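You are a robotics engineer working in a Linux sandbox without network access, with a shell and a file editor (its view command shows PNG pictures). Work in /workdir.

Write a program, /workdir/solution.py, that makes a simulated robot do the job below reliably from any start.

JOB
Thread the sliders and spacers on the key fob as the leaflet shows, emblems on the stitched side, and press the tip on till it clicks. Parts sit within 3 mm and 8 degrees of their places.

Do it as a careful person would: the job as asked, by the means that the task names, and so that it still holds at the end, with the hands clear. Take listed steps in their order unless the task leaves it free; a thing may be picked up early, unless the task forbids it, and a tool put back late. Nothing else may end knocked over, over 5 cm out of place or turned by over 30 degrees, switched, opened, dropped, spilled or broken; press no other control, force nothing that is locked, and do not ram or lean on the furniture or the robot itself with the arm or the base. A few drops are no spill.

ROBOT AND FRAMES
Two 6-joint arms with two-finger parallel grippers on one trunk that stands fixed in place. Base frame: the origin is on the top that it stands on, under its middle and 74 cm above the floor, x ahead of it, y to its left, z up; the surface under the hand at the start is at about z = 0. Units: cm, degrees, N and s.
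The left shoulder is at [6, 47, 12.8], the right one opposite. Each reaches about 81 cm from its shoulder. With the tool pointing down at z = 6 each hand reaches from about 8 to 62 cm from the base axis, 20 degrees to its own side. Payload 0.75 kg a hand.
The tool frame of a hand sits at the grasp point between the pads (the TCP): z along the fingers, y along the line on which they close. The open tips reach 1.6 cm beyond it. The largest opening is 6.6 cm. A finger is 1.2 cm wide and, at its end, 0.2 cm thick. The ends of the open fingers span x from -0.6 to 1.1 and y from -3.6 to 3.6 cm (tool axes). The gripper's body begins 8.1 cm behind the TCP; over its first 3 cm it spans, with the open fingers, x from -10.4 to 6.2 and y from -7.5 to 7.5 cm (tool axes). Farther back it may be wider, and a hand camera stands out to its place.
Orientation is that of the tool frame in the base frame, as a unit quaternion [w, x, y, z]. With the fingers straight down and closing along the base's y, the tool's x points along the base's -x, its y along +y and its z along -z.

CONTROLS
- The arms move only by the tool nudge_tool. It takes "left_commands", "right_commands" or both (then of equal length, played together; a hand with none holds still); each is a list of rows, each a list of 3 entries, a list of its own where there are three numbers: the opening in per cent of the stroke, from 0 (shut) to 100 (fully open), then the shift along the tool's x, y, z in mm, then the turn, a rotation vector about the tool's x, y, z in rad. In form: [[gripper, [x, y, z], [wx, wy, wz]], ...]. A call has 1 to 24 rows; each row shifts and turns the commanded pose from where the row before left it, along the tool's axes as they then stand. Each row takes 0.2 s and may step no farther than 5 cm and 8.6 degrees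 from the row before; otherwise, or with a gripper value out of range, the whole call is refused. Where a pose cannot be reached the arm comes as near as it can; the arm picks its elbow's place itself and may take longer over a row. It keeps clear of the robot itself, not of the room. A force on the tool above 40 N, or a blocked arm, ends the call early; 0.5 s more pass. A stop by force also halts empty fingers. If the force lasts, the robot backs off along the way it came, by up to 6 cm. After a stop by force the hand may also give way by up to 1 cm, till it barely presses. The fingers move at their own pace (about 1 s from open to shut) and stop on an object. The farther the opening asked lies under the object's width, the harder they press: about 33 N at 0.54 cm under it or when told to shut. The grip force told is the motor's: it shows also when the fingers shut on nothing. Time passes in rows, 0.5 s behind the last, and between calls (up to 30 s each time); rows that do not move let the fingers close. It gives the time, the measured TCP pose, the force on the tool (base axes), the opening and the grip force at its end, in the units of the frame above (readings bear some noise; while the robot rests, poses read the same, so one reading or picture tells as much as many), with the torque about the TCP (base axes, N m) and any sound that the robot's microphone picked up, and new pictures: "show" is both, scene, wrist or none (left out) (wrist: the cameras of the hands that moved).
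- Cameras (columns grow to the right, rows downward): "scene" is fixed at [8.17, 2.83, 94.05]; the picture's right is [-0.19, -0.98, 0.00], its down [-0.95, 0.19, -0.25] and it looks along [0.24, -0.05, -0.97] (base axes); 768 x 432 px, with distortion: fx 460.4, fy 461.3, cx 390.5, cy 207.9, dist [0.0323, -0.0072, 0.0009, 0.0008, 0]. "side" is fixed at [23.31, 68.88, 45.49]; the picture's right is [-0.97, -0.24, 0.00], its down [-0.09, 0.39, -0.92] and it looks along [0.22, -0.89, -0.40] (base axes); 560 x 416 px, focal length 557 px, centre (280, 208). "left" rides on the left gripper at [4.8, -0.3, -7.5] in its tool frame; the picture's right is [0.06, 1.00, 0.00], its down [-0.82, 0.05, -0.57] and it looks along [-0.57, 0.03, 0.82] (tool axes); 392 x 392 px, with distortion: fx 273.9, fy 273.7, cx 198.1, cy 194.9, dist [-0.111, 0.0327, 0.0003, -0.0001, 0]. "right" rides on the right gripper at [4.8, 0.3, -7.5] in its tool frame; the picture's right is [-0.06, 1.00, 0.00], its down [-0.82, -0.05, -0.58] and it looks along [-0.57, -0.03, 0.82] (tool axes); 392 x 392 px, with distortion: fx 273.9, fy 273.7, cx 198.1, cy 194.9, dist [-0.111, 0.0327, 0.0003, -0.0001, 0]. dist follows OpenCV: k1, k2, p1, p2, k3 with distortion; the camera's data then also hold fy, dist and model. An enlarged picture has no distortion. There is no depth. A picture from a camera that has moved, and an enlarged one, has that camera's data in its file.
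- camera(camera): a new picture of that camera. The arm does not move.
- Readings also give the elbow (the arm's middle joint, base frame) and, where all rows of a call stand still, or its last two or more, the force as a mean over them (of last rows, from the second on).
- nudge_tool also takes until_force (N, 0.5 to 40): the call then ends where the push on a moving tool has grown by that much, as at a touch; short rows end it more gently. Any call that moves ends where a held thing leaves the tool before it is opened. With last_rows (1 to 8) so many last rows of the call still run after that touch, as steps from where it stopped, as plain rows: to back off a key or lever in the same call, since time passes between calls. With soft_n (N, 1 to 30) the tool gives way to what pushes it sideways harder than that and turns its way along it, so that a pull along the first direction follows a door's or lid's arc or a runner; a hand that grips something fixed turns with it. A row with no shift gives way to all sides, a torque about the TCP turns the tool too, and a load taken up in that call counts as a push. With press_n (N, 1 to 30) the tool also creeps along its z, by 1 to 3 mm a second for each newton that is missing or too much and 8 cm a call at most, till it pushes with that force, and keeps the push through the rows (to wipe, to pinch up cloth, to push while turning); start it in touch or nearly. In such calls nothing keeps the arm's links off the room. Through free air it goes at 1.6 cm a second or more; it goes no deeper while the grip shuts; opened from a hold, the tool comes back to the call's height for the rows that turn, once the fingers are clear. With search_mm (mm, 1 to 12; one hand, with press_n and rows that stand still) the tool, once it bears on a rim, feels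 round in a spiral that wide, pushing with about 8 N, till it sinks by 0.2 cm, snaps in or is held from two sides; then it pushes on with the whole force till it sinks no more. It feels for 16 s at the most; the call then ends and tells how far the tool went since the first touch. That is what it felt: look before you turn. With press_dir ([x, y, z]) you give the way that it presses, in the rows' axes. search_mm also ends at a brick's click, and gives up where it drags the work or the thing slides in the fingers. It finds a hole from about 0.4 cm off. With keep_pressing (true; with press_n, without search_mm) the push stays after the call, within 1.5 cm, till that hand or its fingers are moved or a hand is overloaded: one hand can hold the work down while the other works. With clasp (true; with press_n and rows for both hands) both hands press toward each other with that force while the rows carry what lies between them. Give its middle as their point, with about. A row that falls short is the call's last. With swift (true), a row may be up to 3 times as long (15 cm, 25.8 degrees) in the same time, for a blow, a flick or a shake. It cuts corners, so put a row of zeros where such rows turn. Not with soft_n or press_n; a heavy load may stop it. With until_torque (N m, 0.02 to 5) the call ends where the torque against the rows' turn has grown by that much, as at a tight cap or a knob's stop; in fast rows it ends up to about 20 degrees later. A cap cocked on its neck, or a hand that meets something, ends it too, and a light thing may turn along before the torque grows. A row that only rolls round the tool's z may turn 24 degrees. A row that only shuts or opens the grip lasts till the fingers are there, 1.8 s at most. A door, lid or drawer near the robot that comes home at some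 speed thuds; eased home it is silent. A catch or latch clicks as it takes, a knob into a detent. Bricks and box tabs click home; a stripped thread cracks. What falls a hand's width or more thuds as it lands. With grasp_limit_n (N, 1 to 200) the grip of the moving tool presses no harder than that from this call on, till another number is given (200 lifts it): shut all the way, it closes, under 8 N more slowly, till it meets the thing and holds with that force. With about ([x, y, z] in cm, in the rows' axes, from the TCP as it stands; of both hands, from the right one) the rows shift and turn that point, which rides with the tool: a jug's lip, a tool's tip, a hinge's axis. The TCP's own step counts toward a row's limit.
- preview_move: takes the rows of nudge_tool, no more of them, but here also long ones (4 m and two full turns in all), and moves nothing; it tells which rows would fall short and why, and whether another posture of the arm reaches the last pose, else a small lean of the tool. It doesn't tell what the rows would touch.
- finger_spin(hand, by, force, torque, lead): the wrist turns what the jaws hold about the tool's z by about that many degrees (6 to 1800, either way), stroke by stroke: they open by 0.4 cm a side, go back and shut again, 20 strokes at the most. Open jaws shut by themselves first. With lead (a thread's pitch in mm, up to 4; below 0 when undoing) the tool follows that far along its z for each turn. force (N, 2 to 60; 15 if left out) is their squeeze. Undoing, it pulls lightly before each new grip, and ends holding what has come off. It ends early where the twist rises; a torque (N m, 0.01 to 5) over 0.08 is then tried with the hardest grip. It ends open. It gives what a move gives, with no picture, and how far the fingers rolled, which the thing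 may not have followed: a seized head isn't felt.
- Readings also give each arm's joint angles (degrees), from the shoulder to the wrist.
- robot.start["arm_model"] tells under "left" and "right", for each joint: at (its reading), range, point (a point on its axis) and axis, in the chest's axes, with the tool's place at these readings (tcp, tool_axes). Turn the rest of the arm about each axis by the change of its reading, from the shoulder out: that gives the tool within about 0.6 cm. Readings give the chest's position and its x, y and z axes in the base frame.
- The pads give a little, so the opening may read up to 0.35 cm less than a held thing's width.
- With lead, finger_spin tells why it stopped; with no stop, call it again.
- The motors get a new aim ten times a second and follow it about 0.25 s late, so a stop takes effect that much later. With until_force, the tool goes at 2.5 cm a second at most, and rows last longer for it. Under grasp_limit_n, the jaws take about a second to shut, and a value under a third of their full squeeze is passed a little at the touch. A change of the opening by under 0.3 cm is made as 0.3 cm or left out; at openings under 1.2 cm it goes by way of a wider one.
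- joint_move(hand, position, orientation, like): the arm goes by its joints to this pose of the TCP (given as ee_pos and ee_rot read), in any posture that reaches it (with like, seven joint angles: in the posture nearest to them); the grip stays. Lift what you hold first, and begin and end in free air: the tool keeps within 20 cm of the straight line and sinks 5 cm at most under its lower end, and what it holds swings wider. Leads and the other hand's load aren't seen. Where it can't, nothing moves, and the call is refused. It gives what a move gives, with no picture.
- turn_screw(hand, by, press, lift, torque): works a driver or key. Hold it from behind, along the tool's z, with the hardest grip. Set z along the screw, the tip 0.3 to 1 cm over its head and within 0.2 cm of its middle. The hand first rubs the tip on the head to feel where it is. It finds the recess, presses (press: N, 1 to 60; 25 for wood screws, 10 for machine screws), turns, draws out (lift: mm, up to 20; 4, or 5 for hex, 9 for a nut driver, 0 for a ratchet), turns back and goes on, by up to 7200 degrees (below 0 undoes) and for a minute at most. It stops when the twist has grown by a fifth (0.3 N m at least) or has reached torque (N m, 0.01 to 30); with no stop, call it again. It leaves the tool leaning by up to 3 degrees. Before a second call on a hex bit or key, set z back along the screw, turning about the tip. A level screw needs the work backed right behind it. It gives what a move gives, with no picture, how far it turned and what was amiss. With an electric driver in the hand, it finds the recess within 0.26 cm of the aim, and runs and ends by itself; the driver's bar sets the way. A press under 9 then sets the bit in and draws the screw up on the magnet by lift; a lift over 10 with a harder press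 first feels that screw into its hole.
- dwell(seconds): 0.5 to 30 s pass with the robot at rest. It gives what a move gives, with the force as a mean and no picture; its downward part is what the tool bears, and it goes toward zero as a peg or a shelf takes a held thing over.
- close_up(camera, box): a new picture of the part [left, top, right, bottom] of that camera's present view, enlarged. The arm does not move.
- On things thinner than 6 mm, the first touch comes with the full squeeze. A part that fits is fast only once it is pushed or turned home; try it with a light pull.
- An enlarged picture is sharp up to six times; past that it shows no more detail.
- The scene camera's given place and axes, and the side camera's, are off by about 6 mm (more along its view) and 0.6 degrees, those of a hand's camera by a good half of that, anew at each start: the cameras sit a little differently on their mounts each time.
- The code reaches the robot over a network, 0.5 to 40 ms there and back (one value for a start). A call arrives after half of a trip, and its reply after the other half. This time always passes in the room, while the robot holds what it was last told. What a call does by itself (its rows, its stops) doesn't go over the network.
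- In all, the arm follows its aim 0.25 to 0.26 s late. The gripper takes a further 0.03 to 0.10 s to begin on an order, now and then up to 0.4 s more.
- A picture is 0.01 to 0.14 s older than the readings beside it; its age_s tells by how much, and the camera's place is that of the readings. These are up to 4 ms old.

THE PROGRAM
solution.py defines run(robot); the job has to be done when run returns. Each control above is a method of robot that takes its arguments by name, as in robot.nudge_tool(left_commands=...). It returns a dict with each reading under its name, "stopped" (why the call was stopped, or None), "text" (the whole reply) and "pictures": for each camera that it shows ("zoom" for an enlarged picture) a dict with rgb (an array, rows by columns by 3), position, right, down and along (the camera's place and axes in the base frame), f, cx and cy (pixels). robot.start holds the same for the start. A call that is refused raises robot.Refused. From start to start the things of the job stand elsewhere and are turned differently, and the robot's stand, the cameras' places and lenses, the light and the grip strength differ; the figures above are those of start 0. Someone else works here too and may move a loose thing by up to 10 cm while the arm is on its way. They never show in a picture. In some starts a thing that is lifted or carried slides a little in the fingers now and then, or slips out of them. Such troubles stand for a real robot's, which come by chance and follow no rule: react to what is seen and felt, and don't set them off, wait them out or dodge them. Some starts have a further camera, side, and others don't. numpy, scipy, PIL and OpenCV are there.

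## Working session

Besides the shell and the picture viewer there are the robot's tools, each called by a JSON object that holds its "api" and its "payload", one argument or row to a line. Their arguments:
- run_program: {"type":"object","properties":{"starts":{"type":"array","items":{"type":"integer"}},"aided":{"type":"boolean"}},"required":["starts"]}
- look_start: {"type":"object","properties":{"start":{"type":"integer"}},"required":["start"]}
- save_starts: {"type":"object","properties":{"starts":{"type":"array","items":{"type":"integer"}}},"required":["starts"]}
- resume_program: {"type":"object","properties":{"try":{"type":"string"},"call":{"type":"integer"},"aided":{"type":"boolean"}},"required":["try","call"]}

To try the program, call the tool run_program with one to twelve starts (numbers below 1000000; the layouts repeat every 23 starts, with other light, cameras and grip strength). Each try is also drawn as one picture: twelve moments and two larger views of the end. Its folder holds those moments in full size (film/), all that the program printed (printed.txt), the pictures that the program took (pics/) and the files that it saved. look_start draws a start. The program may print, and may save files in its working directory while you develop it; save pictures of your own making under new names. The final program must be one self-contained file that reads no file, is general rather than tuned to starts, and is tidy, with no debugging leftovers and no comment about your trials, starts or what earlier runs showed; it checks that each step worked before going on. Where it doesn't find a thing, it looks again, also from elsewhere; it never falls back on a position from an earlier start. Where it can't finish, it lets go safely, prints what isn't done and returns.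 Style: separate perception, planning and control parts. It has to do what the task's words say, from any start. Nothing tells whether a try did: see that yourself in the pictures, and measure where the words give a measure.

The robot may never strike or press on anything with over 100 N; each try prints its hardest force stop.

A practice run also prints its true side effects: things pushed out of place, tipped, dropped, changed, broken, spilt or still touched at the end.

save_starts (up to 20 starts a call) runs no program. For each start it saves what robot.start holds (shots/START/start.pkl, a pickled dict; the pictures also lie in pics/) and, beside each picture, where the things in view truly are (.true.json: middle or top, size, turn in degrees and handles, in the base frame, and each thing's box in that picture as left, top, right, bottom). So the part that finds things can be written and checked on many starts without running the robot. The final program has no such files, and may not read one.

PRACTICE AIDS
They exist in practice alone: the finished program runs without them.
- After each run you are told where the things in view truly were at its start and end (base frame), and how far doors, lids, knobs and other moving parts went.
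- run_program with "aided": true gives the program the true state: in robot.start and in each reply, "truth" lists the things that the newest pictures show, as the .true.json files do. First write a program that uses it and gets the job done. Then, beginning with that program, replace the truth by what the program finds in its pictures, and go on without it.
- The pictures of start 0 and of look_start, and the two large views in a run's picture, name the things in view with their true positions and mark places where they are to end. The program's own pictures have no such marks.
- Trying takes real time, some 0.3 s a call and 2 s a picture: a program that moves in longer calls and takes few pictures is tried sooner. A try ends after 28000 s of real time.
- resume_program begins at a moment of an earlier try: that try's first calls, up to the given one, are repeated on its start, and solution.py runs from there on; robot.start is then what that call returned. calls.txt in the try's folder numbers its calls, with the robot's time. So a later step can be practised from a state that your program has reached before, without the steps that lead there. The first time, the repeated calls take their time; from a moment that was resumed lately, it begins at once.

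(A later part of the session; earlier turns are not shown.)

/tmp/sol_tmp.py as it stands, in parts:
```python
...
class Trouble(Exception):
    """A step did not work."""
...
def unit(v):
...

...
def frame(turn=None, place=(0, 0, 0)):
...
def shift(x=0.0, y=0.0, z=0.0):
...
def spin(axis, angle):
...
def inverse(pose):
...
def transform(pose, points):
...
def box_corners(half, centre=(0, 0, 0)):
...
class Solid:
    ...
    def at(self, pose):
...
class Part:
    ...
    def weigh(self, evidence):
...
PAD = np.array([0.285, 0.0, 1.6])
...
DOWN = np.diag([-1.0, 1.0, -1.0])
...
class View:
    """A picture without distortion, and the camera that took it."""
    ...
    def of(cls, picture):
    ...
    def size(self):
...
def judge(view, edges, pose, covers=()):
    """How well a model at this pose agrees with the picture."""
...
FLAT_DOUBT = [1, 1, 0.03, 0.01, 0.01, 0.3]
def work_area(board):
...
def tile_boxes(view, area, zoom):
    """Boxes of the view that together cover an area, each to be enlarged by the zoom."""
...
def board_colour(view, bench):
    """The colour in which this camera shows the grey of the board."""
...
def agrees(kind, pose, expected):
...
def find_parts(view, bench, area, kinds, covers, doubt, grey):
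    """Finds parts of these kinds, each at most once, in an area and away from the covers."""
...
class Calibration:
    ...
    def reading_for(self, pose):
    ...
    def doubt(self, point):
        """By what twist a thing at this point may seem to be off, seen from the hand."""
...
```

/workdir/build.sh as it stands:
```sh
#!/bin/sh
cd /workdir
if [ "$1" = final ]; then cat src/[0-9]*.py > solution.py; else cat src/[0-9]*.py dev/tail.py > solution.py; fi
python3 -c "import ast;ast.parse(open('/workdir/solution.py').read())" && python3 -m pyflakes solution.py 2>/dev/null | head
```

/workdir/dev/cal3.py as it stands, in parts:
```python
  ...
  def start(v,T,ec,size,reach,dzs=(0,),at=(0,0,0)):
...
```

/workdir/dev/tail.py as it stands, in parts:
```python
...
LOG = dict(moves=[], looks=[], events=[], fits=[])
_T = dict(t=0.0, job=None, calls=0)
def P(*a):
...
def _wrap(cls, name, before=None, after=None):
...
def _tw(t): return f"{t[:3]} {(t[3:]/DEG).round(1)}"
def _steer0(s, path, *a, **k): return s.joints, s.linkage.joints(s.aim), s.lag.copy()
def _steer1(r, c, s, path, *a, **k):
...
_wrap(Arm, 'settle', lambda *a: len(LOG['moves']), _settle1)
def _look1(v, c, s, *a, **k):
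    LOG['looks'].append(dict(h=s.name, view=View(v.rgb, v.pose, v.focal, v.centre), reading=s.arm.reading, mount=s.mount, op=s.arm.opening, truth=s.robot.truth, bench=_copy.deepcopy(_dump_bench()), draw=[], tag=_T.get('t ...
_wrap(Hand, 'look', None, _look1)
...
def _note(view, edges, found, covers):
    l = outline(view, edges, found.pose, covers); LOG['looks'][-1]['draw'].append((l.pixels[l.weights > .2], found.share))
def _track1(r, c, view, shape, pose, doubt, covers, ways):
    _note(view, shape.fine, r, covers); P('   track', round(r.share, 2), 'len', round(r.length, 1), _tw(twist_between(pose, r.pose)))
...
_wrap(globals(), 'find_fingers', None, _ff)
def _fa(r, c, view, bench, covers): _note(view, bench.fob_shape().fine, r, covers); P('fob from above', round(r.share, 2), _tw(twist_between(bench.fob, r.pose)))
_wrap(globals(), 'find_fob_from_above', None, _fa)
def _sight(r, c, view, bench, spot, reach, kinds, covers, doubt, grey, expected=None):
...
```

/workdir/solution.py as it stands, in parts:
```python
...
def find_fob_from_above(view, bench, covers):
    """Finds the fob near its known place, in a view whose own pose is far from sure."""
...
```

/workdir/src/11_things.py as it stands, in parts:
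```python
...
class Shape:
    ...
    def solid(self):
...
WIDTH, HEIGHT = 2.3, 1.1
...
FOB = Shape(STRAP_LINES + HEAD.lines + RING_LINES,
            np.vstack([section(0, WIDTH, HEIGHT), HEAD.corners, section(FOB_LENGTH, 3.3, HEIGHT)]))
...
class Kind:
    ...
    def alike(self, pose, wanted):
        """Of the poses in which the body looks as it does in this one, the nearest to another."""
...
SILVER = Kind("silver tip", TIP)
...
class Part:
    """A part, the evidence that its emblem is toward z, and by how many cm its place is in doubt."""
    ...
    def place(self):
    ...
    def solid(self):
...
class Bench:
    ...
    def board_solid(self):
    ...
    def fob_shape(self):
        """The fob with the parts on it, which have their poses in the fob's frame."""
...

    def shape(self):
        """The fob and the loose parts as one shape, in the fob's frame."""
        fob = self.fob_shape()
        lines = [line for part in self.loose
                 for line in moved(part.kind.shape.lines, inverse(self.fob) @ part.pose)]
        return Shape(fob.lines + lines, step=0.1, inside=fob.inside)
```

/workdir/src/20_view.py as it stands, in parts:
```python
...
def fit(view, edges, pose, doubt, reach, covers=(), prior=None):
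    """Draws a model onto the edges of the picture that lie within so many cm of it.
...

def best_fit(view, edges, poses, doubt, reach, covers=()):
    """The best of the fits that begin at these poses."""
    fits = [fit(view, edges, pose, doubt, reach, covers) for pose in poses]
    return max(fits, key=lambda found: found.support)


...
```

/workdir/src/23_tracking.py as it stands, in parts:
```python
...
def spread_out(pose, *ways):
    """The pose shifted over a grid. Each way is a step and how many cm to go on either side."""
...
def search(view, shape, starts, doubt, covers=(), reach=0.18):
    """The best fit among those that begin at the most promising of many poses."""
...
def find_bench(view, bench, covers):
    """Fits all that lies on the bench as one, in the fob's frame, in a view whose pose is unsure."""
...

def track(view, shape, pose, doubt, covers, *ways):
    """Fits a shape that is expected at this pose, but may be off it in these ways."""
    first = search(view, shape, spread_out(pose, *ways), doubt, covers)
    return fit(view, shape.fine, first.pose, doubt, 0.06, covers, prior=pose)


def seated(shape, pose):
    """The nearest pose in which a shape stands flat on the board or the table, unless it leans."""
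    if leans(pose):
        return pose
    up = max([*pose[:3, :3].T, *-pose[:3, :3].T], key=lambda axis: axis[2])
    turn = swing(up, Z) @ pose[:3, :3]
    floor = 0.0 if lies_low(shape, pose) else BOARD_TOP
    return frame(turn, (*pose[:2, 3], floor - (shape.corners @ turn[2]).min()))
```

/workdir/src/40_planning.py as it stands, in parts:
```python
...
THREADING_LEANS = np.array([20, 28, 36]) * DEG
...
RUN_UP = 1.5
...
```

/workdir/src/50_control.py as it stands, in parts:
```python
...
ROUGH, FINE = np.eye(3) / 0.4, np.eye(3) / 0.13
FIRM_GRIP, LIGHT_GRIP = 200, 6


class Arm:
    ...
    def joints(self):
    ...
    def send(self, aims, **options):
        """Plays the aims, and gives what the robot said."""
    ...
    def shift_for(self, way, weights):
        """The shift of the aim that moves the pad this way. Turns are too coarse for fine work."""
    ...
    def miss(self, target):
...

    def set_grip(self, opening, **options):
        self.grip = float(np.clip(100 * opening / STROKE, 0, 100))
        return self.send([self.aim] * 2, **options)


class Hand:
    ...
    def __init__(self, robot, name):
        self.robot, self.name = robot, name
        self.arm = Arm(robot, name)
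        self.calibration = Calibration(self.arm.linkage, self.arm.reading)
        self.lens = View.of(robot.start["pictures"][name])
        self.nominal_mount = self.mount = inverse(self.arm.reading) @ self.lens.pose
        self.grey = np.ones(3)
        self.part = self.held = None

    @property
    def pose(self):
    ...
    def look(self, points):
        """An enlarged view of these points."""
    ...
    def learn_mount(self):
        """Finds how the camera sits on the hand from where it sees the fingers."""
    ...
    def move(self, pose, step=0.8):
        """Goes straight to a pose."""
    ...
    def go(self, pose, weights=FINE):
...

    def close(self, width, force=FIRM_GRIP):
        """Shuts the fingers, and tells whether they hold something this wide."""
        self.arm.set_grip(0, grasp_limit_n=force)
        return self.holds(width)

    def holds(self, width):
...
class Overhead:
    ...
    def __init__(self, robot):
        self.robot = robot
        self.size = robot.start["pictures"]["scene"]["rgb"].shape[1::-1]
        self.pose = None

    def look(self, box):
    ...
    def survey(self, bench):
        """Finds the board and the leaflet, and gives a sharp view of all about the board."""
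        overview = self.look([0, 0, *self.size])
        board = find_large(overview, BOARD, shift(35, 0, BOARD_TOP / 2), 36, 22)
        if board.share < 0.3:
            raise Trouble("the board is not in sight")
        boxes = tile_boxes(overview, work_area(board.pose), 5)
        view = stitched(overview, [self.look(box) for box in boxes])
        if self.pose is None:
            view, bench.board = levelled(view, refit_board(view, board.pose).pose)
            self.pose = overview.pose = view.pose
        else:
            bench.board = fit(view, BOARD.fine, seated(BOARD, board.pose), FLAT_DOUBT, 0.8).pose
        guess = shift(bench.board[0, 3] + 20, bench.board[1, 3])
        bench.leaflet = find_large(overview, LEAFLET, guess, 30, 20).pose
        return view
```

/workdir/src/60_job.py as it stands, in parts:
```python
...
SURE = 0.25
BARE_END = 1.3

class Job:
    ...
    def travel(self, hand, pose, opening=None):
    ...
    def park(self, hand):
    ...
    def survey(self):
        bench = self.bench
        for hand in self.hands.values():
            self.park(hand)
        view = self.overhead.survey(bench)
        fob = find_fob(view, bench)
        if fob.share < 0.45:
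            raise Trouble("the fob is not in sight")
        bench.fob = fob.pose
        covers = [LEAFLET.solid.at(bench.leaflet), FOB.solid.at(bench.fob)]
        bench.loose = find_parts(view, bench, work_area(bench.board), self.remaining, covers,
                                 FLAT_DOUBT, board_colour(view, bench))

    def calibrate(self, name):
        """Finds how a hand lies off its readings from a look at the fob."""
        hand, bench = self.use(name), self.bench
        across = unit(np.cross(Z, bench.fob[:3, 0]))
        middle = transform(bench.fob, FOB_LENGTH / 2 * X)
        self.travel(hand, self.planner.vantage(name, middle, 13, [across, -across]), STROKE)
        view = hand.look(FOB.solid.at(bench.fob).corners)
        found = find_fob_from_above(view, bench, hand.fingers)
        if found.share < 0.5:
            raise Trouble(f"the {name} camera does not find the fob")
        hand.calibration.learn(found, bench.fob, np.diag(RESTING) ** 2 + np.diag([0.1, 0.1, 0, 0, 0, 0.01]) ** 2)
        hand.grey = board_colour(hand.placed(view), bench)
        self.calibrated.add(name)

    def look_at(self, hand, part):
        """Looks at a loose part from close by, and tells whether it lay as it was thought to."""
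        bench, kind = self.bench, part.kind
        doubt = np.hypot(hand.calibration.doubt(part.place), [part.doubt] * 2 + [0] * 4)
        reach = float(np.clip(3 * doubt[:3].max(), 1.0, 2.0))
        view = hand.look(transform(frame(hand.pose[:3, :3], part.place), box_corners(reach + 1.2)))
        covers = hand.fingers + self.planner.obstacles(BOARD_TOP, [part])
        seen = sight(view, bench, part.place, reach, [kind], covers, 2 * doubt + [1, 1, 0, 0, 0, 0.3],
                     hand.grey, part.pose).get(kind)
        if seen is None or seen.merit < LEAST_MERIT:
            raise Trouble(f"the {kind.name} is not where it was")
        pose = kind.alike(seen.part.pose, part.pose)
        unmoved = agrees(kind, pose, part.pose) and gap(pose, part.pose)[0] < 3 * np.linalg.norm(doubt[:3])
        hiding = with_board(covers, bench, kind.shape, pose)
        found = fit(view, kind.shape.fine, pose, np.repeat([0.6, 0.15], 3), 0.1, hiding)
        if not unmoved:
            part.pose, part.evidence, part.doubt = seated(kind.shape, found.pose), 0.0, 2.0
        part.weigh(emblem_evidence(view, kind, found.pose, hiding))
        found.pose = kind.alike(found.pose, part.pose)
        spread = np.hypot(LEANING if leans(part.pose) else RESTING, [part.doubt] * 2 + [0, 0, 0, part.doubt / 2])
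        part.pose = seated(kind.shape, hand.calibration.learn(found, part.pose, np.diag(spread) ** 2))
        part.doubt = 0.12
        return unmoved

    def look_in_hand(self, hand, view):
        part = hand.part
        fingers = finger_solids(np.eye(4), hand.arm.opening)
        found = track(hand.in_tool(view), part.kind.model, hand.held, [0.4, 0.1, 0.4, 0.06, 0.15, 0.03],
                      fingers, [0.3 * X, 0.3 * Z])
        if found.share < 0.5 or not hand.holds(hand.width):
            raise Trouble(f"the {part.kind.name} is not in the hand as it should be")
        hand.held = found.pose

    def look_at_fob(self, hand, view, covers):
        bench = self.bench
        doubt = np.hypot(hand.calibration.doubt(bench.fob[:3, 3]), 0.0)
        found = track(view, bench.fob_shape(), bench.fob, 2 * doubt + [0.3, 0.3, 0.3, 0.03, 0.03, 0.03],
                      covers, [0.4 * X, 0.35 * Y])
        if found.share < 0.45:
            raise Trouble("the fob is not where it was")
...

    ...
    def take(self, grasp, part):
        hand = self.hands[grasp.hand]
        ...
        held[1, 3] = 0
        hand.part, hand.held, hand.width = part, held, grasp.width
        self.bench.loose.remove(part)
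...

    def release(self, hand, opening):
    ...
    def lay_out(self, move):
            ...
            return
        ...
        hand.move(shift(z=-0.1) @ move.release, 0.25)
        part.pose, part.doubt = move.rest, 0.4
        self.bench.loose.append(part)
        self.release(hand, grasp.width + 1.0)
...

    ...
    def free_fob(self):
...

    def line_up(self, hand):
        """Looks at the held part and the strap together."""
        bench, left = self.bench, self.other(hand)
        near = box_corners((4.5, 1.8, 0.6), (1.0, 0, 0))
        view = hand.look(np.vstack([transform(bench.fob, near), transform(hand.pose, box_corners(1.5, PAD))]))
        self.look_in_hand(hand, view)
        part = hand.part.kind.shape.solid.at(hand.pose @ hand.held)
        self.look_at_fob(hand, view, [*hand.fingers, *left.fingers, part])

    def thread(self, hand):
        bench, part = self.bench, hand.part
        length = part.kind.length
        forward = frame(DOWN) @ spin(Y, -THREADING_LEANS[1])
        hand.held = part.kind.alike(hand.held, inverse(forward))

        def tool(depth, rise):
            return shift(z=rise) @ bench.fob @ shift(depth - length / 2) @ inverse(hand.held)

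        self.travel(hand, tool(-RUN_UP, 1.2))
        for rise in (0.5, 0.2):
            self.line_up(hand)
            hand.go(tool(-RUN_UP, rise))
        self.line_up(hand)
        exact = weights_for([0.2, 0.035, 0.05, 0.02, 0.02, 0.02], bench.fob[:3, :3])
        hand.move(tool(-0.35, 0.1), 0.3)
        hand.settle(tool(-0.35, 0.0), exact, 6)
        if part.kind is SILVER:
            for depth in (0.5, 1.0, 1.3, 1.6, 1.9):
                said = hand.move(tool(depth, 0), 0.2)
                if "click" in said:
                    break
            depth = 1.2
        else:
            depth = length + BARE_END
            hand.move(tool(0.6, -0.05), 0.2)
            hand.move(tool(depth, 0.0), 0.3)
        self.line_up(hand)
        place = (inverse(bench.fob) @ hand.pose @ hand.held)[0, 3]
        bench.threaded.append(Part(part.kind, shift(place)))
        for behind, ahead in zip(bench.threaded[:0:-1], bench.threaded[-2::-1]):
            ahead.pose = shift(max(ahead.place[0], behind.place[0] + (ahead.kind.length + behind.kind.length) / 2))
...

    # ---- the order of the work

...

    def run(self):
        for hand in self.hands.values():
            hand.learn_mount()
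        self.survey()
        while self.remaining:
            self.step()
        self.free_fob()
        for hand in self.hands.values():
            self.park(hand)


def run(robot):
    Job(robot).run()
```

```bash
cd /workdir && python3 - <<'E'
def sub(f,a,b,c=1):
    s=open(f).read(); assert a in s,(f,a); open(f,'w').write(s.replace(a,b,c))
s=open('src/23_tracking.py').read()
a=s.index('def track'); b=s.index('def seated')
s=s[:a]+'''def track(view, shape, pose, doubt, covers, *ways):
    """Fits a shape that is expected at this pose, but may be off it by these steps and distances."""
    step = min(np.linalg.norm(way) for way, _ in ways)
    found = search(view, shape, spread_out(pose, *ways), doubt, covers, 0.9 * step)
    for _ in range(3):
        hops = [found.pose @ shift(*share * way) for way, _ in ways for share in (-0.7, 0.7)]
        other = best_fit(view, shape.fine, [found.pose, *hops], doubt, 0.5 * step, covers, pose)
        if other.support < found.support + 0.1:
            break
        found = other
    return fit(view, shape.fine, found.pose, doubt, 0.06, covers, pose)


'''+s[b:]
open('src/23_tracking.py','w').write(s)
sub('src/20_view.py','''def best_fit(view, edges, poses, doubt, reach, covers=()):
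    """The best of the fits that begin at these poses."""
    fits = [fit(view, edges, pose, doubt, reach, covers) for pose in poses]''','''def best_fit(view, edges, poses, doubt, reach, covers=(), prior=None):
    """The best of the fits that begin at these poses."""
    fits = [fit(view, edges, pose, doubt, reach, covers, prior) for pose in poses]''')

sub('src/50_control.py','''    def set_grip(self''','''    def creep(self, target, weights, step):
        """Slides over what the tool bears on, and gives what the robot said."""
        way = self.miss(target)
        aim, level = self.shift_for(way, weights) @ self.aim, way * (1, 1, 0)
        shares = np.linspace(1, 0, int(np.linalg.norm(level) / step) + 2)[1:]
        return self.send([shift(*-share * level) @ aim for share in shares])

    def set_grip(self''')
sub('src/50_control.py','''        self.part = self.held = None
''','''        self.part = self.held = self.grasp = None
''')
sub('src/50_control.py','''    def close(self, width''','''    def touch_down(self, pose):
        """Sets what is held on the board, and gives the height that the pad then reads."""
        self.arm.creep(self.calibration.reading_for(shift(z=-TOUCH) @ pose), FINE, 1.0)
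        return transform(self.arm.reading, PAD)[2]

    def slide(self, pose, height, step=0.25):
        """Slides what is held over the board. Gives how far it fell short, and what the robot said."""
        target = self.calibration.reading_for(pose)
        target[2, 3] += height - BEARING - transform(target, PAD)[2]
        way = unit(self.arm.miss(target) * (1, 1, 0))
        said = self.arm.creep(target, FINE, step)
        return self.arm.miss(target) @ way, said

    def close(self, width''')
sub('src/50_control.py','''FIRM_GRIP, LIGHT_GRIP = 200, 6
''','''FIRM_GRIP, LIGHT_GRIP = 200, 6
TOUCH, BEARING = 0.3, 0.15
''')
sub('src/11_things.py','''    def shape(self):''','''    def push_on(self, depth):
        """Puts the last part's middle this far up the strap, and the others out of its way."""
        for part in self.threaded[::-1]:
            part.pose = shift(max(depth, part.place[0]) if part is not self.threaded[-1] else depth)
            depth = part.place[0] + part.kind.length / 2
            
    def shape(self):''')
s=open('src/11_things.py').read()
a=s.index('    def push_on'); b=s.index('    def shape(self)')
s=s[:a]+'''    def push_up(self, end):
        """Moves the threaded parts toward the head till the strap is bare this far."""
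        for part in self.threaded[::-1]:
            part.pose = shift(max(end + part.kind.length / 2, part.place[0]))
            end = part.place[0] + part.kind.length / 2

'''+s[b:]
open('src/11_things.py','w').write(s)

s=open('src/60_job.py').read()
s=s.replace('''        view = hand.look(FOB.solid.at(bench.fob).corners)
        found = find_fob_from_above(view, bench, hand.fingers)
''','''        view = hand.look(bench.board_solid.corners)
        found = find_bench(view, bench, hand.fingers)
''')
s=s.replace("fingers, [0.3 * X, 0.3 * Z])","fingers, (0.25 * X, 0.5), (0.25 * Z, 0.5))").replace("hand.holds(hand.width)","hand.holds(hand.grasp.width)")
s=s.replace("covers, [0.4 * X, 0.35 * Y])","covers, (0.4 * X, 0.8), (0.4 * Y, 0.8), (0.4 * Z, 0.4))")
s=s.replace("hand.part, hand.held, hand.width = part, held, grasp.width","hand.part, hand.held, hand.grasp = part, held, grasp")
s=s.replace("reach = float(np.clip(3 * doubt[:3].max(), 1.0, 2.0))","reach = float(np.clip(3 * doubt[:3].max(), 1.4, 2.0))")
a=s.index('    def line_up'); b=s.index('    # ---- the order')
s=s[:a]+'''    def line_up(self, hand):
        """Looks at the held part and the strap together. Gives how far the strap is in the part."""
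        bench, left = self.bench, self.other(hand)
        strap = transform(bench.fob, box_corners((7.5, 1.8, 0.6), (6.5, 0, 0)))
        view = hand.look(np.vstack([strap, transform(hand.pose, box_corners(1.5, PAD))]))
        self.look_in_hand(hand, view)
        kind = hand.part.kind
        self.look_at_fob(hand, view, [*hand.fingers, *left.fingers, kind.shape.solid.at(hand.pose @ hand.held)])
        return (inverse(bench.fob) @ hand.pose @ hand.held)[0, 3] + kind.length / 2

    def thread(self, hand):
        bench, part = self.bench, hand.part
        length = part.kind.length
        forward = frame(DOWN) @ spin(Y, -THREADING_LEANS[1])
        hand.held = part.kind.alike(hand.held, inverse(forward))

        def tool(depth, rise=0.0):
            return shift(z=rise) @ bench.fob @ shift(depth - length / 2) @ inverse(hand.held)

        self.travel(hand, tool(-RUN_UP, 1.2))
        for _ in range(4):
            self.line_up(hand)
            hand.go(tool(-RUN_UP, 0.4))
            self.line_up(hand)
            height = hand.touch_down(tool(-RUN_UP))
            self.line_up(hand)
            usual, _ = hand.slide(tool(-0.6), height)
            self.line_up(hand)
            short, _ = hand.slide(tool(0.7), height)
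            depth = self.line_up(hand)
            if short - usual < 0.3 and depth > 0.25:
                break
            hand.slide(tool(-RUN_UP), height + 0.2)
            hand.move(tool(-RUN_UP, 0.8))
        else:
            raise Trouble(f"the {part.kind.name} does not go on the strap")
        if part.kind is SILVER:
            for depth in np.arange(1.2, 4.0, 0.3):
                short, said = hand.slide(tool(depth), height)
                if "click" in said:
                    break
            hand.slide(tool(1.3), height)
            depth = 1.3
        else:
            short, _ = hand.slide(tool(length + BARE_END), height)
            depth = length + BARE_END - short
        bench.push_up(depth)
        self.line_up(hand)
        bench.threaded.append(Part(part.kind, shift(depth - length / 2)))
        self.release(hand, WIDTH + 1.0)
        view = hand.look(FOB.solid.at(bench.fob).corners)
        self.look_at_fob(hand, view, [*hand.fingers, *self.other(hand).fingers])

'''+s[b:]
s=s.replace("BARE_END = 1.3","BARE_END = 1.2")
open('src/60_job.py','w').write(s)

s=open('dev/tail.py').read()
a=s.index('def _steer0'); b=s.index('def _look1')
s=s[:a]+'''def _send0(s, aims, **k): return s.joints, s.linkage.joints(s.aim), s.sag.copy()
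def _send1(r, c, s, aims, **k):
    L = s.robot.last
    LOG['moves'].append(dict(h=s.name, t=_T['t'], q0=c[0], a0=c[1], s0=c[2], path=np.array(aims), q1=s.joints, a1=s.linkage.joints(s.aim), F=L[s.name+'_force'], op=s.opening, ff=L[s.name+'_finger_force'], tag=_T.get('tag')))
_wrap(Arm, 'send', _send0, _send1)
def _settle1(r, n, s, pose, weights=FINE, tries=3):
    if weights is not ROUGH: P('   settle', s.name[0], len(LOG['moves']) - n, 'tries', -s.arm.miss(s.calibration.reading_for(pose)))
_wrap(Hand, 'settle', lambda *a, **k: len(LOG['moves']), _settle1)
def _state(s):
    L = s.robot.last; R = _T['job'].bench.fob[:3, :3].T
    rel = inverse(_T['job'].bench.fob) @ s.pose @ s.held
    return f"part {rel[:3, 3]} F {(R @ L['right_force']).round(0)} left {R @ L['left_ee_pos']} Fl {(R @ L['left_force']).round(0)}"
_wrap(Hand, 'touch_down', None, lambda r, c, s, *a: P('  TOUCH', round(r, 2), _state(s)))
_wrap(Hand, 'slide', None, lambda r, c, s, *a, **k: P('  SLIDE short', round(r[0], 2), 'dz', round(transform(s.arm.reading, PAD)[2] - a[1], 2), _state(s)))
'''+s[b:]
s=s.replace("def _track1(r, c, view, shape, pose, doubt, covers, ways):","def _track1(r, c, view, shape, pose, doubt, covers, *ways):")
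s=s.replace("_note(view, bench.fob_shape().fine, r, covers); P('fob from above'","_note(view, bench.shape().fine, r, covers); P('bench from above'").replace("'find_fob_from_above'","'find_bench'")
s=s.replace("held=s.held,","held=s.held, kind=s.part and s.part.kind.name, other=(_T['job'].other(s).pose, _T['job'].other(s).arm.opening),")
open('dev/tail.py','w').write(s)
E
./build.sh
```

```text
(no output)
```

{"api": "run_program", "payload": {
  "starts": [1,7,3,8],
  "aided": true
}}

```text
start 1: the program ran to its end; ended at 93 s after 72 calls; force stops 0; side effects: none; picture: runs/013_start1/film.png
truly, at the start (base frame, cm): slider key fob middle [32.7, 3.7, 2.0], turned 90.0 degrees; blue slider middle [36.8, -13.2, 2.0], turned 38.0 degrees; brass spacer middle [49.3, -9.5, 2.0], turned 56.0 degrees; white slider middle [49.3, 19.1, 2.0], turned -88.0 degrees; brass spacer middle [42.8, -8.2, 2.0], turned -105.0 degrees; red slider middle [43.9, 6.5, 2.0], turned -70.0 degrees; brass spacer middle [32.8, 19.3, 2.0], turned 120.0 degrees; yellow slider middle [46.7, 11.1, 2.0], turned 7.0 degrees; brass spacer middle [45.3, 1.9, 2.0], turned -99.0 degrees; green slider middle [26.8, 27.6, 2.0], turned -36.0 degrees; silver strap tip middle [29.2, -14.9, 2.0], turned -90.0 degrees; key fob board middle [35.7, 2.2, 0.7], turned -90.0 degrees; key fob leaflet middle [65.8, -2.3, 13.3], turned -93.0 degrees
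truly, at the end (base frame, cm): slider key fob middle [32.7, 3.7, 2.0], turned 90.0 degrees; blue slider middle [36.8, -13.2, 2.0], turned 38.0 degrees; brass spacer middle [49.3, -9.5, 2.0], turned 56.0 degrees; white slider middle [26.9, -4.7, 2.0], turned -89.0 degrees; brass spacer middle [42.8, -8.2, 2.0], turned -105.0 degrees; red slider middle [24.3, -0.6, 2.0], turned -89.0 degrees; brass spacer middle [32.8, 19.3, 2.0], turned 120.0 degrees; yellow slider middle [42.6, 7.7, 1.9], turned 8.0 degrees; brass spacer middle [45.3, 1.9, 2.0], turned -99.0 degrees; green slider middle [26.8, 27.6, 2.0], turned -36.0 degrees; silver strap tip middle [29.2, -14.9, 2.0], turned -90.0 degrees; key fob board middle [35.7, 2.2, 0.7], turned -90.0 degrees; key fob leaflet middle [65.8, -2.3, 13.3], turned -93.0 degrees
line 1931, in lay_out
    if not self.approach(grasp, part):
           ~~~~~~~~~~~~~^^^^^^^^^^^^^
  File "solution.py", line 2085, in g
    r = f(*a, **k)
  File "solution.py", line 1908, in approach
    unmoved = self.look_at(hand, part)
  File "solution.py", line 1867, in look_at
    raise Trouble(f"the {kind.name} is not where it was")
<run_path>.Trouble: the yellow slider is not where it was

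threaded 0 sim 93.4 cpu 14 real 169 looks 10 calls 72

start 7: the program ran to its end; ended at 150 s after 113 calls; force stops 0; side effects: none; picture: runs/013_start7/film.png
truly, at the start (base frame, cm): slider key fob middle [30.8, 3.7, 2.0], turned 89.0 degrees; blue slider middle [42.8, 5.2, 2.0], turned -136.0 degrees; brass spacer middle [45.2, -1.2, 2.0], turned -62.0 degrees; white slider middle [37.8, -9.2, 2.0], turned 157.0 degrees; brass spacer middle [45.3, -16.6, 2.0], turned 123.0 degrees; red slider middle [42.3, -5.7, 2.0], turned 63.0 degrees; brass spacer middle [32.0, 17.5, 2.0], turned 94.0 degrees; yellow slider middle [36.2, 0.9, 2.0], turned -35.0 degrees; brass spacer middle [47.5, 5.3, 2.0], turned -176.0 degrees; green slider middle [34.9, 31.7, 2.0], turned -126.0 degrees; silver strap tip middle [27.0, -14.7, 2.0], turned -91.0 degrees; key fob board middle [33.8, 2.2, 0.7], turned -91.0 degrees; key fob leaflet middle [66.9, -1.0, 13.3], turned -90.0 degrees
truly, at the end (base frame, cm): slider key fob middle [30.9, -4.2, 2.0], turned 89.0 degrees; blue slider middle [42.8, 5.2, 2.0], turned -136.0 degrees; brass spacer middle [45.2, -1.2, 2.0], turned -62.0 degrees; white slider middle [37.8, -9.2, 2.0], turned 157.0 degrees; brass spacer middle [45.3, -16.6, 2.0], turned 123.0 degrees; red slider middle [42.3, -5.7, 2.0], turned 63.0 degrees; brass spacer middle [22.7, 5.7, 2.0], turned -90.0 degrees; yellow slider middle [25.0, 1.6, 2.0], turned -61.0 degrees; brass spacer middle [24.5, -4.7, 2.0], turned 149.0 degrees; green slider middle [37.7, 3.2, 2.0], turned -120.0 degrees; silver strap tip middle [27.0, -14.7, 2.0], turned -91.0 degrees; key fob board middle [33.8, 2.2, 0.7], turned -91.0 degrees; key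 fob leaflet middle [66.9, -1.0, 13.3], turned -90.0 degrees
py", line 2085, in g
    r = f(*a, **k)
  File "solution.py", line 1953, in hold_fob
    self.look_at_fob(hand, hand.look(FOB.solid.at(bench.fob).corners), hand.fingers)
    ~~~~~~~~~~~~~~~~^^^^^^^^^^^^^^^^^^^^^^^^^^^^^^^^^^^^^^^^^^^^^^^^^^^^^^^^^^^^^^^^
  File "solution.py", line 1896, in look_at_fob
    raise Trouble("the fob is not where it was")
<run_path>.Trouble: the fob is not where it was

threaded 0 sim 150.2 cpu 18 real 262 looks 17 calls 113

start 3: the program ran to its end; ended at 10 s after 19 calls; force stops 0; side effects: none; picture: runs/013_start3/film.png
truly, at the start (base frame, cm): slider key fob middle [32.5, 3.0, 2.0], turned 90.0 degrees; blue slider middle [41.6, 7.1, 2.0], turned 125.0 degrees; brass spacer middle [46.4, 14.8, 2.0], turned 104.0 degrees; white slider middle [45.6, 18.5, 2.0], turned 127.0 degrees; brass spacer middle [51.2, 2.5, 0.6], turned 73.0 degrees; red slider middle [38.6, -5.9, 2.0], turned 111.0 degrees; brass spacer middle [30.4, 19.0, 2.0], turned -102.0 degrees; yellow slider middle [37.2, 18.1, 2.0], turned 152.0 degrees; brass spacer middle [38.3, -15.6, 2.0], turned -56.0 degrees; green slider middle [35.8, 30.4, 2.0], turned -80.0 degrees; silver strap tip middle [29.0, -15.5, 2.0], turned -90.0 degrees; key fob board middle [35.5, 1.5, 0.7], turned -90.0 degrees; key fob leaflet middle [65.8, 1.1, 13.3], turned -92.0 degrees
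truly, at the end (base frame, cm): slider key fob middle [32.5, 3.0, 2.0], turned 90.0 degrees; blue slider middle [41.6, 7.1, 2.0], turned 125.0 degrees; brass spacer middle [46.4, 14.8, 2.0], turned 104.0 degrees; white slider middle [45.6, 18.5, 2.0], turned 127.0 degrees; brass spacer middle [51.2, 2.5, 0.6], turned 73.0 degrees; red slider middle [38.6, -5.9, 2.0], turned 111.0 degrees; brass spacer middle [30.4, 19.0, 2.0], turned -102.0 degrees; yellow slider middle [37.2, 18.1, 2.0], turned 152.0 degrees; brass spacer middle [38.3, -15.6, 2.0], turned -56.0 degrees; green slider middle [35.8, 30.4, 2.0], turned -80.0 degrees; silver strap tip middle [29.0, -15.5, 2.0], turned -90.0 degrees; yellow duster middle [31.2, 55.9, 2.3], its own corners [[42.1, 58.5, 0.2], [32.7, 56.8, 0.1], [23.5, 46.8, 0.1], [33.3, 58.8, 6.2]], 20% lying open
ox=box)["pictures"]["zoom"])
                   ~~~~~~~~~~~~~~~~~~~^^^^^^^^^^^^^^^^^^^^^^^^^
  File "solution.py", line 2072, in g
    r = f(**k); _T['calls'] += 1
           ~~~~~~~~~~~~^^
Refused: 435 is not a number from 0 to 432

threaded 0 sim 9.7 cpu 1 real 27 looks 2 calls 18

start 8: the program ran to its end; ended at 29 s after 29 calls; force stops 0; side effects: none; picture: runs/013_start8/film.png
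truly, at the start (base frame, cm): slider key fob middle [32.0, 6.2, 2.0], turned 89.0 degrees; blue slider middle [39.7, 9.2, 2.0], turned -11.0 degrees; brass spacer middle [47.9, 9.1, 2.0], turned -152.0 degrees; white slider middle [43.1, 19.7, 2.0], turned 163.0 degrees; brass spacer middle [42.1, -2.1, 2.0], turned -106.0 degrees; red slider middle [36.5, -0.2, 2.0], turned 47.0 degrees; brass spacer middle [35.0, 34.5, 2.0], turned 115.0 degrees; yellow slider middle [47.4, -6.6, 2.0], turned 175.0 degrees; brass spacer middle [42.6, 0.6, 2.0], turned -81.0 degrees; green slider middle [31.1, 25.9, 2.0], turned -154.0 degrees; silver strap tip middle [28.0, -12.3, 2.0], turned -92.0 degrees; key fob board middle [35.0, 4.6, 0.7], turned -92.0 degrees; key fob leaflet middle [62.2, 13.2, 13.3], turned -92.0 degrees; yellow duster middle [31.2, 60.9, 2.3], its own corners [[42.1, 63.5, 0.2], [32.7, 61.8, 0.1], [23.5, 51.8, 0.1], [33.3, 63.8, 6.2]], 20% lying open
truly, at the end (base frame, cm): slider key fob middle [32.0, 6.2, 2.0], turned 89.0 degrees; blue slider middle [44.7, 13.5, 2.0], turned -17.0 degrees; brass spacer middle [47.9, 9.1, 2.0], turned -152.0 degrees; white slider middle [43.1, 19.7, 2.0], turned 163.0 degrees; brass spacer middle [42.1, -2.1, 2.0], turned -106.0 degrees; red slider middle [36.5, -0.2, 2.0], turned 47.0 degrees; brass spacer middle [35.0, 34.5, 2.0], turned 115.0 degrees; yellow slider middle [47.4, -6.6, 2.0], turned 175.0 degrees; brass spacer middle [42.6, 0.6, 2.0], turned -81.0 degrees; green slider middle [31.1, 25.9, 2.0], turned -154.0 degrees; silver strap tip middle [28.0, -12.3, 2.0], turned -92.0 degrees; key fob board middle [35.0, 4.6, 0.7], turned -92.0 degrees; key fob leaflet middle [62.2, 13.2, 13.3], turned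 -92.0 degrees
, line 1931, in lay_out
    if not self.approach(grasp, part):
           ~~~~~~~~~~~~~^^^^^^^^^^^^^
  File "solution.py", line 2085, in g
    r = f(*a, **k)
  File "solution.py", line 1908, in approach
    unmoved = self.look_at(hand, part)
  File "solution.py", line 1867, in look_at
    raise Trouble(f"the {kind.name} is not where it was")
<run_path>.Trouble: the blue slider is not where it was

threaded 0 sim 28.7 cpu 12 real 69 looks 4 calls 29
```

```bash
cd /workdir && ls runs/013_start3/pics | head -40; tail -12 runs/013_start3/calls.txt | cut -c1-160; python3 -c "
import cv2,glob
for f in sorted(glob.glob('runs/013_start3/pics/*.png'))[:8]: print(f,cv2.imread(f).shape)"; grep -E "bench from|learn|CALIB" runs/013_start{1,7,8}/events.txt | cut -c1-190 | head -30
```

```text
000_left.json
000_left.png
000_right.json
000_right.png
000_scene.json
000_scene.png
000_side.json
000_side.png
002_zoom.json
002_zoom.png
004_zoom.json
004_zoom.png
010_zoom.json
010_zoom.png
011_zoom.json
011_zoom.png
012_zoom.json
012_zoom.png
013_zoom.json
013_zoom.png
014_zoom.json
014_zoom.png
015_zoom.json
015_zoom.png
016_zoom.json
016_zoom.png
017_zoom.json
017_zoom.png
018_zoom.json
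018_zoom.png
019_zoom.json
019_zoom.png
7 9.0 s nudge_tool
8 9.7 s nudge_tool
9 9.7 s close_up
10 9.9 s close_up
11 9.9 s close_up
12 10.0 s close_up
13 10.0 s close_up
14 10.0 s close_up
15 10.0 s close_up
16 10.1 s close_up
17 10.1 s close_up
18 10.1 s close_up
runs/013_start3/pics/000_left.png (392, 392, 3)
runs/013_start3/pics/000_right.png (392, 392, 3)
runs/013_start3/pics/000_scene.png (432, 768, 3)
runs/013_start3/pics/000_side.png (416, 560, 3)
runs/013_start3/pics/002_zoom.png (392, 392, 3)
runs/013_start3/pics/004_zoom.png (392, 392, 3)
runs/013_start3/pics/010_zoom.png (435, 768, 3)
runs/013_start3/pics/011_zoom.png (435, 768, 3)
runs/013_start1/events.txt:[10 L2 c19] CALIBRATE left
runs/013_start1/events.txt:[26 L3 c22] bench from above 0.86 [ 0.95 -0.2  -0.94] [ 3.  -0.5 -0.3]
runs/013_start1/events.txt:[26 L3 c22]    learn l moved hand [-0.88  0.92  0.5 ] [-2.9  0.4  0.3] thing [ 0.01 -0.01 -0.  ] [ 0.  0. -0.] err [-0.88  0.92  0.5 ] [-2.9  0.4  0.3]
runs/013_start1/events.txt:[37 L4 c26]    learn l moved hand [ 0.36  0.37 -0.39] [ 0.2 -0.3 -0.2] thing [-0.03 -0.04  0.  ] [ 0.  -0.  -0.2] err [-0.46  1.22  0.07] [-2.6 -0.1  0.1]
runs/013_start1/events.txt:[58 L6 c47]    learn l moved hand [ 0.03  0.07 -0.13] [ 0.1  0.1 -0. ] thing [-0.12 -0.17  0.  ] [ 0. -0. -0.] err [-0.75  1.15  0.01] [-2.8  0.8  0. ]
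runs/013_start1/events.txt:[71 L7 c52]    learn l moved hand [-0.28 -0.08 -0.04] [-0.1  0.3  0. ] thing [0.05 0.01 0.  ] [-0. -0.  0.] err [-0.93  1.02  0.09] [-2.9  0.7 -0. ]
runs/013_start1/events.txt:[88 L9 c68]    learn l moved hand [-0.02 -0.01 -0.  ] [ 0.   0.2 -0. ] thing [0.09 0.04 0.  ] [-0.  -0.   0.3] err [-1.06  1.    0.09] [-2.8  1.2  0.1]
runs/013_start7/events.txt:[10 L2 c18] CALIBRATE left
runs/013_start7/events.txt:[26 L3 c21] bench from above 0.88 [-1.81  1.07  0.46] [-0.3  5.2 -0.1]
runs/013_start7/events.txt:[26 L3 c21]    learn l moved hand [ 0.55 -1.14 -0.35] [ 0.3 -5.   0. ] thing [-0.    0.01  0.  ] [-0.  0. -0.] err [ 0.55 -1.14 -0.35] [ 0.3 -5.   0. ]
runs/013_start7/events.txt:[36 L4 c25]    learn l moved hand [ 0.26 -0.49  0.32] [-0.2  0.9 -0.2] thing [-0.02  0.05 -0.  ] [-0.  -0.1  0.3] err [ 0.81 -1.61  0.04] [ 0.2 -3.7 -0.5]
runs/013_start7/events.txt:[53 L6 c42]    learn l moved hand [-0.05 -0.14  0.19] [-0.2  0.1 -0.2] thing [ 0.14  0.22 -0.  ] [-0.  -0.  -0.2] err [ 0.61 -1.78  0.17] [-0.5 -3.6 -0.9]
runs/013_start7/events.txt:[67 L7 c48]    learn l moved hand [ 0.08  0.26 -0.1 ] [ 0.3 -0.3  0. ] thing [-0.02 -0.05  0.  ] [-0.   0.  -0.3] err [ 0.85 -1.17 -0.25] [ 0.4 -4.3 -0.3]
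runs/013_start7/events.txt:[82 L9 c63]    learn l moved hand [ 0.01 -0.03 -0.03] [-0. -0.  0.] thing [-0.06  0.11  0.  ] [-0.   0.  -0.5] err [ 0.82 -1.35 -0.27] [-0.1 -4.2 -0.6]
runs/013_start7/events.txt:[88 L10 c67]    learn l moved hand [0.21 0.27 0.28] [-0.7 -0.3 -0.1] thing [-0.04 -0.05 -0.01] [0.1 0.  0.4] err [ 1.07 -0.93 -0.  ] [-0.2 -4.4 -1. ]
runs/013_start7/events.txt:[106 L12 c81]    learn l moved hand [ 0.04 -0.11  0.13] [1.1 0.  0. ] thing [-0.1   0.26 -0.  ] [-0.1 -0.   1.4] err [ 0.88 -1.38 -0.01] [ 0.4 -4.1 -0.8]
runs/013_start7/events.txt:[110 L13 c85]    learn l moved hand [ 0.44  0.65 -0.11] [ 1.1 -0.5 -0.4] thing [-0.05 -0.1   0.  ] [ 0.  -0.   0.8] err [ 1.42 -0.34 -0.17] [ 2.5 -4.4 -1.5]
runs/013_start7/events.txt:[128 L15 c102]    learn l moved hand [-0.01  0.   -0.05] [-0.  -0.1  0. ] thing [ 0.02 -0.    0.  ] [ 0.   0.  -0.3] err [ 0.96 -1.07 -0.26] [ 0.6 -4.4 -0.7]
runs/013_start7/events.txt:[128 L15 c102] CALIBRATE right
runs/013_start7/events.txt:[139 L16 c108] bench from above 0.63 [-1.91 -0.28 -0.29] [-1.9  1.  -3.1]
runs/013_start7/events.txt:[139 L16 c108]    learn r moved hand [ 1.13 -0.18  0.6 ] [ 1.8 -1.   3. ] thing [-0.01  0.   -0.  ] [-0.  -0.  -0.1] err [ 1.13 -0.18  0.6 ] [ 1.8 -1.   3. ]
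runs/013_start8/events.txt:[10 L2 c23] CALIBRATE left
runs/013_start8/events.txt:[26 L3 c26] bench from above 0.82 [-0.48 -2.18  1.15] [-2.8  2.1  1.4]
runs/013_start8/events.txt:[26 L3 c26]    learn l moved hand [ 0.17  1.46 -0.74] [ 2.8 -2.  -1.4] thing [-0.   -0.01  0.  ] [-0.  0.  0.] err [ 0.17  1.46 -0.74] [ 2.8 -2.  -1.4]
```

```bash
cd /workdir && python3 - <<'E'
def sub(f,a,b,c=1):
    s=open(f).read(); assert a in s,(f,a); open(f,'w').write(s.replace(a,b,c))
sub('src/50_control.py','''        self.size = robot.start["pictures"]["scene"]["rgb"].shape[1::-1]
        self.pose = None
''','''        self.lens = View.of(robot.start["pictures"]["scene"])
        self.pose = None
''')
sub('src/50_control.py','''self.look([0, 0, *self.size])''','''self.look([0, 0, *self.lens.size.tolist()])''')
sub('src/50_control.py','''        boxes = tile_boxes(overview, work_area(board.pose), 5)
''','''        lens = View(self.lens.rgb, overview.pose, self.lens.focal, self.lens.centre)
        boxes = tile_boxes(lens, work_area(board.pose), 5)
''')
J='src/60_job.py'
sub(J,'''        bench.loose = find_parts(view, bench, work_area(bench.board), self.remaining, covers,
                                 FLAT_DOUBT, board_colour(view, bench))
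''','''        found = find_parts(view, bench, work_area(bench.board), self.remaining, covers,
                           FLAT_DOUBT, board_colour(view, bench))
        for part, known in itertools.product(found, bench.loose):
            if part.kind is known.kind and agrees(part.kind, part.pose, known.pose):
                part.weigh(np.sign(part.pose[:3, 2] @ known.pose[:3, 2]) * known.evidence)
        bench.loose = found
''')
sub(J,'''        if found.share < 0.5:
            raise Trouble(f"the {name} camera does not find the fob")
''','''        if judge(view, FOB.fine, found.pose, hand.fingers).share < 0.7:
            raise Trouble(f"the {name} camera does not find the fob")
''')
sub(J,'''        part.pose, part.doubt = move.rest, 0.4
''','''        part.pose, part.doubt = move.rest, 0.4
''')
sub(J,'''    def run(self):
        for hand in self.hands.values():
            hand.learn_mount()
        self.survey()
        while self.remaining:
            self.step()
        self.free_fob()
        for hand in self.hands.values():
            self.park(hand)
''','''    def clear_hands(self):
        """Puts back what a hand holds, lets go of the fob and takes both hands out of the way."""
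        for hand in self.hands.values():
            if hand.part and hand.holds(hand.grasp.width):
                self.travel(hand, shift(z=1.5) @ hand.grasp.pose)
                hand.go(shift(z=0.1) @ hand.grasp.pose)
                self.release(hand, hand.grasp.opening)
            hand.part = None
        self.free_fob()
        for hand in self.hands.values():
            self.park(hand)

    def run(self):
        for hand in self.hands.values():
            hand.learn_mount()
        for _ in range(SETBACKS):
            try:
                self.clear_hands()
                self.survey()
                while self.remaining:
                    self.step()
                break
            except Trouble as trouble:
                print(f"Looking again, as {trouble.args[0]}.")
        self.clear_hands()
''')
sub(J,'''        for hand in self.hands.values():
            self.park(hand)
        view = self.overhead''','''        view = self.overhead''')
sub(J,'''BARE_END = 1.2
''','''BARE_END = 1.2
SETBACKS = 5
''')
s=open('dev/tail.py').read()
s=s.replace("def run(robot):\n    robot = Spy","_print = print\ndef print(*a): P('PRINT', *a); _print(f'[{_T[\"t\"]:.0f}]', *a)\ndef run(robot):\n    robot = Spy")
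open('dev/tail.py','w').write(s)
E
./build.sh
```

```text
(no output)
```

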